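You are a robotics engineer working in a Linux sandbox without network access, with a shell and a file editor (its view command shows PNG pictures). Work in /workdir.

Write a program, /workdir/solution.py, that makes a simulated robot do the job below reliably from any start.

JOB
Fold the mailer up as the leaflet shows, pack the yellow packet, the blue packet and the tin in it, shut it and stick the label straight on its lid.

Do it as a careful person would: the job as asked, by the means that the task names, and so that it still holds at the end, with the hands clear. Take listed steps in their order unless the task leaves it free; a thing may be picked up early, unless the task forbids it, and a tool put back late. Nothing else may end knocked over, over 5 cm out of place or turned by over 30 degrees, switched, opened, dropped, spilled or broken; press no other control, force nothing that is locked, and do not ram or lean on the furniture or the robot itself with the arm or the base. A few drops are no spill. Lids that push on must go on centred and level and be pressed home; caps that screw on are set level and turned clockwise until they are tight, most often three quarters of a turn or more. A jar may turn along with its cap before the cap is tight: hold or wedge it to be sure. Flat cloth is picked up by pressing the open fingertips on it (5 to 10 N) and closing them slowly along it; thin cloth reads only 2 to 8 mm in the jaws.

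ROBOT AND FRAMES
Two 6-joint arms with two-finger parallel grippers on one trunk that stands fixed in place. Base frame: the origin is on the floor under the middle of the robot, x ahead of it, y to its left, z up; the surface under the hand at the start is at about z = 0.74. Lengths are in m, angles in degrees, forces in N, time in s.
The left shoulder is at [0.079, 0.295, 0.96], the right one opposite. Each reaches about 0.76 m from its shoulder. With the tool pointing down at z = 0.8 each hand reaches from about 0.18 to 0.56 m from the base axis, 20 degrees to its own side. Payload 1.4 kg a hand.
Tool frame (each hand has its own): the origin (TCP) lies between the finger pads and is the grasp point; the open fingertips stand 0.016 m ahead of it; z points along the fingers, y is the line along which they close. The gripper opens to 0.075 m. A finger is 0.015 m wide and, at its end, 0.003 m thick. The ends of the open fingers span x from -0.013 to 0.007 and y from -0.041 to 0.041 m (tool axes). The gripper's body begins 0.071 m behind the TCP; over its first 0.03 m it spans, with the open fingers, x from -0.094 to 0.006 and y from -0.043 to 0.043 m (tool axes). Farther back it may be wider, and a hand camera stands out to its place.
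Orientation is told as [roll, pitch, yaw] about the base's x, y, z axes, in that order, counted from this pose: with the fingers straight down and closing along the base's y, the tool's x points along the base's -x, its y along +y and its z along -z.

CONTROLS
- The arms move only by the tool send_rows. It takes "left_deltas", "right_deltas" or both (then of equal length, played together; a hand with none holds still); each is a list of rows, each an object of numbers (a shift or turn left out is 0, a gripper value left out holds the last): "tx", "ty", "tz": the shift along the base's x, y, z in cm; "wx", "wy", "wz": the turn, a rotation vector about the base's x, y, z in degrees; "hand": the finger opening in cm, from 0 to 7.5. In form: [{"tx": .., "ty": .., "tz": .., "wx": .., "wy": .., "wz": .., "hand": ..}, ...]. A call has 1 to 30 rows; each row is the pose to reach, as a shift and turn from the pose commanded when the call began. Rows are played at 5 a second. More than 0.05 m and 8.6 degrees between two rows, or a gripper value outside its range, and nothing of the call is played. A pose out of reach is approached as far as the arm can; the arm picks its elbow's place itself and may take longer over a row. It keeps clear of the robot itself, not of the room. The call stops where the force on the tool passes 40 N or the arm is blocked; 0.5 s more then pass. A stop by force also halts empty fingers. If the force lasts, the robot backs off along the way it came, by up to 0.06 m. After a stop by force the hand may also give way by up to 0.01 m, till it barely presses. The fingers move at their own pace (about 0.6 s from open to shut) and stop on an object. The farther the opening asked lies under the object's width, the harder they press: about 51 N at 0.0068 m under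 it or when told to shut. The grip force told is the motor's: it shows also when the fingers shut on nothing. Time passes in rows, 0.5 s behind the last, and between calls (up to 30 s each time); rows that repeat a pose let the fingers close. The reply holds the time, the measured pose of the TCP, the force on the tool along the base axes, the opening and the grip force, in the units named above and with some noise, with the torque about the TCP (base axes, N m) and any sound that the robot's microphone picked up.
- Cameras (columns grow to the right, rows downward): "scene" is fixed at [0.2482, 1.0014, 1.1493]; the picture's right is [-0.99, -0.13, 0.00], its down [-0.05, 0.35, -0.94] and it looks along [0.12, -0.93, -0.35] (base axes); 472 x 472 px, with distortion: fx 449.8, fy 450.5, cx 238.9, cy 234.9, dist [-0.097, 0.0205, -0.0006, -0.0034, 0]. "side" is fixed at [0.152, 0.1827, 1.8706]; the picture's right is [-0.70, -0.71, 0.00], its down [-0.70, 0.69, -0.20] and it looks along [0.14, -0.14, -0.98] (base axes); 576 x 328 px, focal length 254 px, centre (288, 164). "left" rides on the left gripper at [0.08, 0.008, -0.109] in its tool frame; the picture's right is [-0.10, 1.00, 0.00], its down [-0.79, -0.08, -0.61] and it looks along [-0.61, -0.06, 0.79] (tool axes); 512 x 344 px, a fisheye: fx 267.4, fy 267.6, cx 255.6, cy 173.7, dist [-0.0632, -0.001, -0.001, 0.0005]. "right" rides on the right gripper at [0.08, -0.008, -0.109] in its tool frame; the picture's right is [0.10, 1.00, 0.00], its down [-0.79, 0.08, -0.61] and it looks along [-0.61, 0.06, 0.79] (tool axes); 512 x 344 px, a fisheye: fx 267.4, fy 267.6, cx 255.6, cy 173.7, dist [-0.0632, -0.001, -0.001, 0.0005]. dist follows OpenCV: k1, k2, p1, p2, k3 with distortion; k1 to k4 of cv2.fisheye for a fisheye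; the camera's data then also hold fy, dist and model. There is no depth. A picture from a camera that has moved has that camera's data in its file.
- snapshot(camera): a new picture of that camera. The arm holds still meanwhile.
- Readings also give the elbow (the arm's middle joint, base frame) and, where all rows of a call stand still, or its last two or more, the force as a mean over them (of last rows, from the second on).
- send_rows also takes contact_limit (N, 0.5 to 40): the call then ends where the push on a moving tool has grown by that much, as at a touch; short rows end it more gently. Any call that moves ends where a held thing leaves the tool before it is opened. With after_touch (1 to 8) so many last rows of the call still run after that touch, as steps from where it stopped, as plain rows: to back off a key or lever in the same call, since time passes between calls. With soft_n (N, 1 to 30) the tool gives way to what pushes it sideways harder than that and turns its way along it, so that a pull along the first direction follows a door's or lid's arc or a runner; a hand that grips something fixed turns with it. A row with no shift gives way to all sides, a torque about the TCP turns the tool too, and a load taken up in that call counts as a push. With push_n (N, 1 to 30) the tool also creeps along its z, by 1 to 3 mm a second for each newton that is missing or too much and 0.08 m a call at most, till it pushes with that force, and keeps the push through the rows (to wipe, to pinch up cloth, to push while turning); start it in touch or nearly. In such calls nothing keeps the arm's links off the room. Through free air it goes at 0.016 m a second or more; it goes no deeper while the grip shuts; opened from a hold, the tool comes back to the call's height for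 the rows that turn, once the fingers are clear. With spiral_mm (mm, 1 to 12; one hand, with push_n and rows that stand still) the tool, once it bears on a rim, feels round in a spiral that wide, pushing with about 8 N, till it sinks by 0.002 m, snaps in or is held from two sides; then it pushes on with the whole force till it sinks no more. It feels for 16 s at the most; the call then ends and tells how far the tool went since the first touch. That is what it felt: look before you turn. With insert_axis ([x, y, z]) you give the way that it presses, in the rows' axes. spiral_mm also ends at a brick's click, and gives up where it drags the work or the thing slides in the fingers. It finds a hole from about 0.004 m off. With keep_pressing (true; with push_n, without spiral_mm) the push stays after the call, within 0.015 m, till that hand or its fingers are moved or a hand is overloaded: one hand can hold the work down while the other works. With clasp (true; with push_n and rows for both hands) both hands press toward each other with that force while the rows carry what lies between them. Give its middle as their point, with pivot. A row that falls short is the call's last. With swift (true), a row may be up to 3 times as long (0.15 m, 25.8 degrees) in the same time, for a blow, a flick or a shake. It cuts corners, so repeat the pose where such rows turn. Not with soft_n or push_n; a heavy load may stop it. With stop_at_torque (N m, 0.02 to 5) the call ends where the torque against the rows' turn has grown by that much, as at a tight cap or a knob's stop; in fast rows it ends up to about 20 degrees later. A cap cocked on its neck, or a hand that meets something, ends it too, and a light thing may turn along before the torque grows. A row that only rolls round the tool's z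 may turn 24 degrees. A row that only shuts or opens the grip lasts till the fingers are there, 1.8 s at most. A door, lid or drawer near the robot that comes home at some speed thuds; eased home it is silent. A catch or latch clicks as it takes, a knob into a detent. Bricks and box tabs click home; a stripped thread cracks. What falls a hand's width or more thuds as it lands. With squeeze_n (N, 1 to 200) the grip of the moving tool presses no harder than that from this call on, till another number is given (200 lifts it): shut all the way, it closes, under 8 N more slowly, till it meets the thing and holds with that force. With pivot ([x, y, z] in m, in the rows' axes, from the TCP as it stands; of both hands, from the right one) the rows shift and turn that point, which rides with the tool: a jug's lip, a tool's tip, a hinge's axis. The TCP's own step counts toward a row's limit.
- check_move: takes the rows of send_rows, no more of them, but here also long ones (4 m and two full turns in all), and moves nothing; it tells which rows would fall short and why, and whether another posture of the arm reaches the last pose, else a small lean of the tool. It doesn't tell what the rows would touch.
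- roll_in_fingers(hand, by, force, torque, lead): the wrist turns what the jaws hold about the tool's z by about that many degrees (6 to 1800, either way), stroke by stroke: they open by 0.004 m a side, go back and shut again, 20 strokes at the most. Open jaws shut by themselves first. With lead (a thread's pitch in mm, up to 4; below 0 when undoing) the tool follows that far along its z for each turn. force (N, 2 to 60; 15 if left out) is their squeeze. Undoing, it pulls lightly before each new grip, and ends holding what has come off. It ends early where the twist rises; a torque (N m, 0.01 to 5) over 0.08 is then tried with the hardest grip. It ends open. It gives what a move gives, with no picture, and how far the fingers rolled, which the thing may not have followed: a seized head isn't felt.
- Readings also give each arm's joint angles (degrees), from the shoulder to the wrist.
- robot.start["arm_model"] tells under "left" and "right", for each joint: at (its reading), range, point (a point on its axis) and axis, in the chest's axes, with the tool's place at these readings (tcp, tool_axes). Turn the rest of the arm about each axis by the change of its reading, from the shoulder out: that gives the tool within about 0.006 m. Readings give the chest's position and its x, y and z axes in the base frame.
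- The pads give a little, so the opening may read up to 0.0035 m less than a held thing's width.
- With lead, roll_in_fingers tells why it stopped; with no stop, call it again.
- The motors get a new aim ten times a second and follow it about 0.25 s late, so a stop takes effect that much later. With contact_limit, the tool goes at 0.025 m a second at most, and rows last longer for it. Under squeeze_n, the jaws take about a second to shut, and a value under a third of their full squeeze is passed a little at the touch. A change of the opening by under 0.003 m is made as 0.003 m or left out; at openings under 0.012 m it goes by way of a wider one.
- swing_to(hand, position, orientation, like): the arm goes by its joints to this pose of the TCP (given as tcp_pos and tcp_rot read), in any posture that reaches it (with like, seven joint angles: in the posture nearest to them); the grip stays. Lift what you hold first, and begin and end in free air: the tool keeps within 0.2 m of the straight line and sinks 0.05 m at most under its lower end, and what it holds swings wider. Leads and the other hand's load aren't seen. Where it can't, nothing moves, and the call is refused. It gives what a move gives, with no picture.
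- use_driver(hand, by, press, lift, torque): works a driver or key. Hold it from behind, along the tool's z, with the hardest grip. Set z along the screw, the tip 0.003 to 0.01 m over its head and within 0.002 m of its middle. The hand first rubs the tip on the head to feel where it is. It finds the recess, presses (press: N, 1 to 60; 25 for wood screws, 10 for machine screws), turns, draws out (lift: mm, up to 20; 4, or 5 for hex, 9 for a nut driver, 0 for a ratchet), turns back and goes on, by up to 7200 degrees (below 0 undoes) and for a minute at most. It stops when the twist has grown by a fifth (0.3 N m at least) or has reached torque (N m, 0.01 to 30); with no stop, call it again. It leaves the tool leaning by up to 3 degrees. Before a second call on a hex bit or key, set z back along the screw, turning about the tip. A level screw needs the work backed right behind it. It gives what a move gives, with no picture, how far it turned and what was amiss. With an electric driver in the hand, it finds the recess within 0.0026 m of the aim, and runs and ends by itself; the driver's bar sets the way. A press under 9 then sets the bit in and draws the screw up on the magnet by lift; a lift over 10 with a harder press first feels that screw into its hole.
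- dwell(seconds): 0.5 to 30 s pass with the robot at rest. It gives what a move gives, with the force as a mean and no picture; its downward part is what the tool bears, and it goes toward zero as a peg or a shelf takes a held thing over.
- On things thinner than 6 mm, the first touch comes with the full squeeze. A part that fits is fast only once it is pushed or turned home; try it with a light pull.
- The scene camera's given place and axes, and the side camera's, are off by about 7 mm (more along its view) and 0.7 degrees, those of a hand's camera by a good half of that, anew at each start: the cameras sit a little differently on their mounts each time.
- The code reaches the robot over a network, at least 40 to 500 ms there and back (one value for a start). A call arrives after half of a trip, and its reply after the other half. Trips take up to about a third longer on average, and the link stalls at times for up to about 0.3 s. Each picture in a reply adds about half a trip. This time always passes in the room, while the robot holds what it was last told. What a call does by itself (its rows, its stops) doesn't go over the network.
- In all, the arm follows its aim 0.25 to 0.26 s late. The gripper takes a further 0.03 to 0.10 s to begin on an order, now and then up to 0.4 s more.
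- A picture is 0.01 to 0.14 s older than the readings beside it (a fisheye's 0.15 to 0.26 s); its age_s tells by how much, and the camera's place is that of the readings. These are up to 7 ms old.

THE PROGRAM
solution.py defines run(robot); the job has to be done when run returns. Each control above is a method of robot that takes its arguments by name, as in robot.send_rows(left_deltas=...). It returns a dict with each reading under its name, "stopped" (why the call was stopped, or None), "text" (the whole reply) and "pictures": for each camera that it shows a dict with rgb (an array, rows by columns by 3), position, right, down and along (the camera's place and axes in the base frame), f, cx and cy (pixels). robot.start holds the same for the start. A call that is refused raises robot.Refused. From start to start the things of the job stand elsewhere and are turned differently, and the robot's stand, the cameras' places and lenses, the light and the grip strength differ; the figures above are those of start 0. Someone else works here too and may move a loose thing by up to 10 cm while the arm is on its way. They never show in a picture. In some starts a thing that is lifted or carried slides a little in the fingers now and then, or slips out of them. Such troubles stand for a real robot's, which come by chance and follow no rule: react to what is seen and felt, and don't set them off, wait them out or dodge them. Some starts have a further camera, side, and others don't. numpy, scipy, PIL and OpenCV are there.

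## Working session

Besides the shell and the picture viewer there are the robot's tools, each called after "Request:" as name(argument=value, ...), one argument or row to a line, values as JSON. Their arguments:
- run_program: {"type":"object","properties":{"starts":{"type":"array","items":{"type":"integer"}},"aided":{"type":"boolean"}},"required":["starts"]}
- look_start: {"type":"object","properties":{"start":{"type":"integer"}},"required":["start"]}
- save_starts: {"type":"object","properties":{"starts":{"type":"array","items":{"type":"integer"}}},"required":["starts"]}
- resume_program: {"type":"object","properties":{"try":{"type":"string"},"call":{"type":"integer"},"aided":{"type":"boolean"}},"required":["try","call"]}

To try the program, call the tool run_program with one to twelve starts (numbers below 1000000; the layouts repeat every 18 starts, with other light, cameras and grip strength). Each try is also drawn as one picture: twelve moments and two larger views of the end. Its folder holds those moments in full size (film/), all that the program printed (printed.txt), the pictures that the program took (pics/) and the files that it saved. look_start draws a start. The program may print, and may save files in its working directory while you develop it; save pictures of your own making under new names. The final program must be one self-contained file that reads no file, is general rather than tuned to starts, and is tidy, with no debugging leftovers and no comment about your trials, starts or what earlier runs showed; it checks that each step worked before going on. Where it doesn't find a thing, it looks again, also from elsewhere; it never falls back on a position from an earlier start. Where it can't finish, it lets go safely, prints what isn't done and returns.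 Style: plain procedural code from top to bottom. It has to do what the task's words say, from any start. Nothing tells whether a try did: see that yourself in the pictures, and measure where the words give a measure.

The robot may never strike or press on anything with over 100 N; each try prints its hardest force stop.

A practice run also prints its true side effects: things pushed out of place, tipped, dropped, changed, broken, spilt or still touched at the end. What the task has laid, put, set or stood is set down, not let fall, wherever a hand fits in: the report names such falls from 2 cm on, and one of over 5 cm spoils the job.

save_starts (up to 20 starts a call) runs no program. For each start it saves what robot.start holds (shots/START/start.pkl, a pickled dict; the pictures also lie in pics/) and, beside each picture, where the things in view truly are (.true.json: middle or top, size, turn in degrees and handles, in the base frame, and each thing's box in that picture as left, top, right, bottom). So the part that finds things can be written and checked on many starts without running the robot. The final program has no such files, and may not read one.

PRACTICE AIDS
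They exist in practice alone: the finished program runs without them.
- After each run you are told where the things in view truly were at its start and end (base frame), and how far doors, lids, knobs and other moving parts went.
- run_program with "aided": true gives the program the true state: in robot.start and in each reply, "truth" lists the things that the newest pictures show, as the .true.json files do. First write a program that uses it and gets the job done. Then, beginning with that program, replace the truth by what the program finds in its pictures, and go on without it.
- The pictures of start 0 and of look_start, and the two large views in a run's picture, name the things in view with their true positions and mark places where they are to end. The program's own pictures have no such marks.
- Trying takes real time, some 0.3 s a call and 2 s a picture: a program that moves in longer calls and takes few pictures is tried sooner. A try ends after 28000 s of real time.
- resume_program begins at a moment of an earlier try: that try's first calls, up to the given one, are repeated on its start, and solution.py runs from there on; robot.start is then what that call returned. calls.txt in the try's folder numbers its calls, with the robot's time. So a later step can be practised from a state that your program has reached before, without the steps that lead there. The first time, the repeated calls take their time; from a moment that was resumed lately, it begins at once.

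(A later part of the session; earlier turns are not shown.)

```bash
cd /workdir; wc -l src/*.py exp.py; cat exp.py; cat tools/build.py
```

```text
   404 src/a_base.py
   207 src/b_blank.py
    43 src/c_model.py
   284 src/c_see.py
   325 src/c_table.py
   420 src/d_fold.py
   113 src/dbg.py
   237 src/e_lid.py
   146 src/f_label.py
    35 src/g_run.py
     8 exp.py
  2222 total
def run(robot):
    restore(robot)
    def f():
        way=WAY
        repeat(take_label,'x',way,times=2); lay_label(way); press_label(way)
        find_stuck_label(overlook("right", lid_frame(S["box"])[:3, 3], 0.25))
    guarded(f)
WAY=(1,-20)
#!/usr/bin/env python3
"""build.py [ckpt.pkl] : src/[a-z]_*.py + dbg + exp.py -> solution.py"""
import sys,glob,base64,zlib,pickle
s=''.join(open(f).read() for f in sorted(glob.glob('/workdir/src/?_*.py')))+open('/workdir/src/dbg.py').read()
if len(sys.argv)>1:
    b=open(sys.argv[1],'rb').read(); s+=f'\nCKPT={base64.b64encode(zlib.compress(b))!r}\n'; print('resume at call',pickle.loads(b)['calls'])
s+='\n'+open('/workdir/exp.py').read()
open('/workdir/solution.py','w').write(s); compile(s,'solution.py','exec')
```

```bash
cd /workdir; cat src/a_base.py
```

```text
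"""Fold a roll-end mailer, pack it, shut it and label it with two arms."""
import re
from contextlib import suppress
from itertools import product

import cv2
import numpy as np
from scipy.ndimage import map_coordinates
from scipy.optimize import least_squares
from scipy.spatial.transform import Rotation

HANDS = ("left", "right")
SIDE = {"left": -1, "right": 1}
OTHER = {"left": "right", "right": "left"}
TABLE = 0.74
UP = np.array([0.0, 0.0, 1.0])
OPEN = 75
S = {}  # everything that the program knows about the robot and the scene


class Failed(Exception):
    """A step could not be done."""


def repeat(step, trouble, *arguments, times=3):
    """Do a step until it tells that it has worked."""
    for _ in range(times):
        if step(*arguments):
            return
        print("#DBG again", trouble, arguments)
    raise Failed(trouble)


# ---------------------------------------------------------------- geometry

def sind(a):
    return np.sin(np.radians(a))


def cosd(a):
    return np.cos(np.radians(a))


def wrap(a):
    return (a + 180) % 360 - 180


def unit(v):
    v = np.asarray(v, float)
    return v / np.linalg.norm(v)


def cross(a, b):
    return np.array([a[1] * b[2] - a[2] * b[1], a[2] * b[0] - a[0] * b[2], a[0] * b[1] - a[1] * b[0]])


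def rot(v):
    return cv2.Rodrigues(np.asarray(v, float))[0]


def rotvec(R):
    return Rotation.from_matrix(R).as_rotvec()


def turn(axis, degrees):
    return rot(np.asarray(axis, float) * np.radians(degrees))


def pose(R=np.eye(3), p=(0, 0, 0)):
    T = np.eye(4)
    T[:3, :3], T[:3, 3] = R, p
    return T


def inv(T):
    return pose(T[:3, :3].T, -T[:3, :3].T @ T[:3, 3])


def apply(T, P):
    return np.asarray(P, float) @ T[:3, :3].T + T[:3, 3]


def nudge(x):
    return pose(rot(x[:3]), x[3:6])


def shifted(T, d):
    return pose(T[:3, :3], T[:3, 3] + d)


def on_table(x, y, yaw):
    return pose(turn(UP, yaw), (x, y, TABLE))


def flat(T):
    return np.array([T[0, 3], T[1, 3], np.degrees(np.arctan2(T[1, 0], T[0, 0]))])


def axes(z, x):
    """The rotation whose third axis is z and whose first lies nearest to x."""
    z = unit(z)
    x = unit(np.asarray(x, float) - z * (np.asarray(x, float) @ z))
    return np.stack([x, cross(z, x), z], 1)


def lean(heading, tilt, roll=0):
    """A tool that points down, tilted toward the heading; unrolled, its camera is on the underside."""
    return turn(UP, heading) @ turn((0, 1, 0), -tilt) @ np.diag([-1.0, 1, -1]) @ turn(UP, roll)


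def tool(point, R, tip=(0, 0, 16)):
    """The pose with rotation R that has a point of the tool at the given point (both in mm)."""
    return pose(R, (np.asarray(point, float) - R @ tip) / 1000)


def between(A, B, s):
    return pose(rot(rotvec(B[:3, :3] @ A[:3, :3].T) * s) @ A[:3, :3], A[:3, 3] + (B[:3, 3] - A[:3, 3]) * s)


def gap(A, B):
    """Distance (m) and angle (degrees) between two poses."""
    c = (np.trace(B[:3, :3] @ A[:3, :3].T) - 1) / 2
    return np.linalg.norm(B[:3, 3] - A[:3, 3]), np.degrees(np.arccos(np.clip(c, -1, 1)))


# ---------------------------------------------------------------- arm kinematics

LIMITS = np.radians([[-148, 173], [-88, 118], [2, 175], [-88, 88], [2, 178], [-118, 118]])
UPPER, FORE, WRIST, BEND = 0.264, 0.2522, 0.074, np.radians(-13.76)
TCP = np.array([0.044, 0, 0.1663])


def shoulder(hand):
    return np.array([0.06, -0.3 * SIDE[hand], 0.96])


def chain(hand, q):
    """Shoulder, elbow, wrist and hand joint, the axis of the last but one joint, and the tool's pose."""
    sg = SIDE[hand]
    out = np.array([np.cos(q[0]), sg * np.sin(q[0]), 0])
    lean = np.array([q[1], q[1] + q[2] + BEND, q[1] + q[2] + q[3], q[1] + q[2] + q[3] - np.pi / 2])
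    d = np.outer(np.sin(lean), out) + np.outer(np.cos(lean), UP)
    points = shoulder(hand) + np.cumsum([0.02 * out, UPPER * d[0], FORE * d[1], WRIST * d[2]], 0)
    R = rot(-sg * d[3] * (q[4] - np.pi / 2)) @ np.stack([-d[3], cross(UP, out), d[2]], 1) @ rot(UP * sg * q[5])
    return points, d[3], pose(R, points[3] + R @ TCP)


def fk(hand, q):
    return chain(hand, q)[2]


def jacobian(hand, q, point):
    """Rows: how each joint moves a point that rides with the tool (first three) and turns the tool."""
    points, swing, T = chain(hand, q)
    sg = SIDE[hand]
    level = np.array([-sg * np.sin(q[0]), np.cos(q[0]), 0])
    spins = np.array([sg * UP, level, level, level, -sg * swing, sg * T[:3, 2]])
    return np.c_[np.cross(spins, point - np.vstack([shoulder(hand), points, points[3]])), spins]


def ik(hand, T):
    """Joint angles for a tool pose, and the degrees left to the nearest limit."""
    sg, R = SIDE[hand], T[:3, :3]
    w = T[:3, 3] - R @ TCP - shoulder(hand)
    heading = np.arctan2(w[1], w[0])
    out = np.array([np.cos(heading), np.sin(heading), 0])
    left = cross(UP, out)
    lean = np.arctan2(R[:, 2] @ out, R[2, 2]) % (2 * np.pi)
    u = np.sin(lean) * out + np.cos(lean) * UP
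    a = np.sin(lean) * UP - np.cos(lean) * out
    swing = np.arctan2(R[:, 2] @ left, R[:, 2] @ u)
    roll = np.arctan2(R[:, 0] @ (np.cos(swing) * left - np.sin(swing) * u), -R[:, 0] @ a)
    w = w - WRIST * u - 0.02 * out
    c = (w @ w - UPPER ** 2 - FORE ** 2) / (2 * UPPER * FORE)
    knee = np.arccos(np.clip(c, -1, 1))
    first = np.arctan2(w @ out, w[2]) - np.arctan2(FORE * np.sin(knee), UPPER + FORE * np.cos(knee))
    q = np.array([sg * heading, first, knee - BEND, lean - first - knee + BEND, np.pi / 2 - sg * swing, sg * roll])
    stretch = knee - 0.3 if c < 1 else 0.7 - c
    return q, np.degrees(min((q - LIMITS[:, 0]).min(), (LIMITS[:, 1] - q).min(), stretch))


BALLS = np.array([(-12, 0, -22, 22), (-20, 0, -72, 44), (-66, 0, -72, 44), (-44, 0, -140, 36), (30, 0, -117, 18), (82, 0, -116, 28)]) / 1000


def balls(hand, T):
    """Centres and radii of balls that cover the hand and its arm."""
    (base, elbow, wrist, joint), swing, _ = chain(hand, ik(hand, T)[0])
    arm = np.vstack([np.linspace(elbow, wrist, 5), joint, joint + 0.06 * swing])
    return np.vstack([apply(T, BALLS[:, :3]), arm]), np.r_[BALLS[:, 3], [0.04] * len(arm)]


def from_block(points, middle, half):
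    return np.linalg.norm(np.maximum(abs(points - middle) - half, 0), axis=1)


def can_reach(hand, T, margin=8):
    """Whether the pose is within the joints' range and clear of the robot's stand, the table and the label feeder."""
    if spare(hand, T) < margin:
        return False
    centres, radii = balls(hand, T)
    stand = from_block(centres, (0, 0, 0.865), (0.145, 0.45, 0.03)) - 0.025
    feeder = from_block(apply(inv(S["feeder"]), centres), (0, 0.038, -0.04), (0.06, 0.059, 0.04)) - 0.002
    stand = np.minimum(stand, from_block(centres, shoulder(hand) - 0.04 * UP, (0, 0, 0.04)) - 0.065)
    return min((stand - radii).min(), (feeder - radii).min(), (centres[:, 2] - TABLE - radii)[1:].min() - 0.008) > 0


def apart(left, right):
    (a, r), (b, s) = balls("left", left), balls("right", right)
    return (np.linalg.norm(a[:, None] - b, axis=2) - r[:, None] - s).min()


def radial(hand, point):
    """Distance and heading of a point from the hand's shoulder."""
    x, y = np.asarray(point)[:2] - shoulder(hand)[:2]
    return np.hypot(x, y), np.degrees(np.arctan2(y, x))


# ---------------------------------------------------------------- moving

STIFFNESS = np.array([80.0, 80, 80, 10, 10, 10])  # N m per radian
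LAG = np.radians([0.2, 0.33, 0.25, 0.25, 0.28, 0.18])  # by which friction keeps each joint behind its aim


def read_pose(hand):
    reply = S["reply"]
    R = Rotation.from_euler("xyz", reply[hand + "_tcp_rot"], degrees=True).as_matrix()
    return pose(R @ np.diag([-1.0, 1, -1]), reply[hand + "_tcp_pos"])


def true_pose(hand, T=None):
    """The tool's pose with the calibrated joint offsets taken into account."""
    return fk(hand, ik(hand, read_pose(hand) if T is None else T)[0] + S["offset"][hand])


def spare(hand, T):
    q, margin = ik(hand, T)
    q = q - S["offset"][hand]
    return min(margin + 3, np.degrees(min((q - LIMITS[:, 0]).min(), (LIMITS[:, 1] - q).min())))


def force(hand):
    return np.array(S["reply"].get(hand + "_mean force", S["reply"][hand + "_ft_force"]))


def width(hand):
    return S["reply"][hand + "_grip_width"] * 1000


def start_up(robot):
    S.clear()
    S.update(robot=robot, reply=robot.start, white={}, clicks=0, angles=dict.fromkeys(HINGES, 0), goods={}, packed=[], feeder=np.eye(4))
    S["offset"] = {h: np.zeros(6) for h in HANDS}
    S["mount"] = {h: np.zeros(6) for h in HANDS}
    S["slack"] = {h: np.zeros(6) for h in HANDS}
    S["push"] = {h: np.zeros(3) for h in HANDS}
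    S["tip"] = {h: np.array([0, 0, 0.016]) for h in HANDS}
    S["grip"] = {h: OPEN for h in HANDS}
    S["sent"] = {h: read_pose(h) for h in HANDS}
    S["aim"] = dict(S["sent"])
    for name, picture in robot.start["pictures"].items():
        S["white"][name] = white_point(picture["rgb"])


def send(commands, options):
    """Play commanded poses and finger openings as rows. Gives the row at which they ended early, else 0."""
    calls = {}
    for hand, poses in commands.items():
        base, rows = S["sent"][hand], []
        for T, opening in poses:
            values = [*((T[:3, 3] - base[:3, 3]) * 100), *np.degrees(rotvec(T[:3, :3] @ base[:3, :3].T)), opening / 10]
            rows.append(dict(zip(("tx", "ty", "tz", "wx", "wy", "wz", "hand"), map(float, values))))
        calls[hand + "_deltas"] = rows
    reply = S["reply"] = S["robot"].send_rows(**calls, **options)
    S["clicks"] += len(re.findall("click", "".join(re.findall("heard:.*", reply["text"]))))
    short = {hand: text for hand in HANDS for key, text in reply.items() if key.startswith(hand + " hand out of reach")}
    ended = reply["stopped"] or "".join(short.values())
    row = int(re.search(r"row (\d+)", ended + " row 1")[1]) if ended else 0
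    if ended: print("#DBG stop", list(short), ended)  #DBG
    for hand in HANDS:
        if reply["stopped"] or hand in short:
            S["sent"][hand], S["aim"][hand], S["push"][hand] = read_pose(hand), true_pose(hand), np.zeros(3)
        elif hand in commands:
            S["sent"][hand] = commands[hand][row - 1][0]
            S["aim"][hand] = true_pose(hand) if row else S["aim"][hand]
    return row


def command(hand, T, push):
    """The pose to ask for so that the tool comes to T and presses there with the force `push`."""
    q = ik(hand, T)[0]
    bend = jacobian(hand, q, apply(T, S["tip"][hand]))[:, :3] @ push / STIFFNESS
    return fk(hand, q - S["offset"][hand] + LAG * S["slack"][hand] + bend)


def move(paths, grips=None, step=0.035, twist=7.0, rest=2, patience=8, **options):
    """Lead the hands side by side through their waypoints: a true tool pose, or (pose, force to press with[, opening])."""
    S["grip"].update(grips or {})
    resting = {hand: [(S["aim"][hand], S["push"][hand])] for hand in HANDS}
    rows = {hand: [(S["aim"][hand], S["push"][hand], S["grip"][hand])] for hand in paths}
    for i in range(max(map(len, paths.values()))):
        legs, count = {}, 1
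        for hand, path in paths.items():
            end = path[min(i, len(path) - 1)]
            end = end if isinstance(end, tuple) else (end, np.zeros(3))
            A, f, v, B, g, w = legs[hand] = (*rows[hand][-1], *end, rows[hand][-1][2])[:6]
            d, a = gap(A, B)
            far, round_ = gap(command(hand, A, f), command(hand, B, g))
            count = max(count, int(np.ceil(max(d / step, a / twist, far / 0.04, round_ / 7.2, np.linalg.norm(g - f) / 3, abs(w - v) / 9) - 1e-3)))
        for hand, (A, f, v, B, g, w) in legs.items():
            rows[hand] += [(between(A, B, s), f + (g - f) * s, v + (w - v) * s) for s in np.arange(1, count + 1) / count]
    commands = {}
    dbg_rows(rows)  #DBG
    for hand, poses in rows.items():
        before, commands[hand] = ik(hand, poses[0][0])[0], []
        for T, push, opening in poses[1:]:
            q = ik(hand, T)[0]
            S["slack"][hand] = np.clip(S["slack"][hand] + (q - before) / (0.5 * LAG), -1, 1)
            commands[hand].append((command(hand, T, push), opening))
            before = q
        commands[hand] += commands[hand][-1:] * rest
        S["aim"][hand], S["push"][hand], S["grip"][hand] = poses[-1]
    for i in range(0, len(commands[hand]), 30):
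        row = send({h: c[i:i + 30] for h, c in commands.items()}, options)
        stop = S["reply"]["stopped"]
        if row and (stop or i + row < len(rows[hand]) - 1):
            patience -= 3 if stop and "left the tool" not in stop else 1
            if patience < 0:
                raise Failed("an arm cannot go on: " + (stop or "its way is out of reach"))
            remaining = {h: poses[min(i + row + (not stop), len(poses) - 1):] for h, poses in rows.items()}
            return move(resting | remaining, {h: poses[0][2] for h, poses in remaining.items()}, step, twist, rest, patience, **options)
        if row:
            return


def go(hand, path, grip=None, **options):
    path = path if isinstance(path, list) else [path]
    move({hand: path}, None if grip is None else {hand: grip}, **options)


def joint_path(hand, A, B):
    """Poses on the way from A to B when all joints turn evenly."""
    a, b = ik(hand, A)[0], ik(hand, B)[0]
    count = int(np.degrees(abs(b - a).max()) / 5) + 1
    return [fk(hand, a + (b - a) * (i + 1) / count) for i in range(count)]


# ---------------------------------------------------------------- cameras

def nominal_mount(hand):
    sg = SIDE[hand]
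    return pose(axes((-0.609, 0.0597 * sg, 0.791), (0.0975 * sg, 0.9952, 0)), (0.08, -0.008 * sg, -0.1093))


def white_point(rgb):
    pixels = rgb[::3, ::3].reshape(-1, 3).astype(float) + 1
    tint = pixels / pixels.mean(1, keepdims=True)
    grey = (np.ptp(tint, axis=1) < 0.25) & (pixels.mean(1) > 70)
    return np.median(tint[grey], 0) if grey.sum() > 100 else np.ones(3)


def view_of(name, picture):
    """A picture with its colours balanced and its camera's best known pose."""
    view = dict(picture, name=name)
    view["pose"] = pose(axes(picture["along"], picture["right"]), picture["position"])
    if name in HANDS:
        view["joints"] = ik(name, view["pose"] @ inv(nominal_mount(name)))[0]
        view["pose"] = camera_pose(name, view["joints"], S["offset"][name], S["mount"][name])
    colour = cv2.GaussianBlur(picture["rgb"].astype(np.float32), (0, 0), 0.7) / S["white"][name].astype(np.float32)
    view["light"] = colour.mean(2)
    view["tint"] = colour / (view["light"][..., None] + 6)
    red, green, blue = view["tint"].transpose(2, 0, 1)
    view["pink"] = red - green - 2.5 * np.maximum(green - blue - 0.08, 0)
    return view


def camera_pose(hand, q, offset, mount):
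    return fk(hand, q + offset) @ nominal_mount(hand) @ nudge(mount)


def look(name):
    return view_of(name, S["robot"].snapshot(camera=name)["pictures"][name])


def project(view, P, T=None):
    """Pixels of base-frame points; T stands in for the camera's pose."""
    T = view["pose"] if T is None else T
    x, y, z = np.moveaxis((np.asarray(P) - T[:3, 3]) @ T[:3, :3], -1, 0)
    if view.get("model") == "fisheye":
        r = np.hypot(x, y) + 1e-12
        t = np.minimum(np.arctan2(r, z), 1.7)
        scale = t * np.polyval([*view["dist"][::-1], 1], t * t) / r
        u, v = x * scale, y * scale
    else:
        u, v = np.clip(x / np.maximum(z, 1e-6), -1.5, 1.5), np.clip(y / np.maximum(z, 1e-6), -1.5, 1.5)
        if "dist" in view:
            k1, k2, p1, p2, k3 = view["dist"]
            r2 = u * u + v * v
            scale = np.polyval([k3, k2, k1, 1], r2)
            u, v = u * scale + 2 * p1 * u * v + p2 * (r2 + 2 * u * u), v * scale + p1 * (r2 + 2 * v * v) + 2 * p2 * u * v
    return np.stack([view["f"] * u + view["cx"], view.get("fy", view["f"]) * v + view["cy"]], -1)


def sample(image, pixels, outside=0.0):
    return map_coordinates(image, [pixels[..., 1], pixels[..., 0]], order=1, cval=outside)
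```

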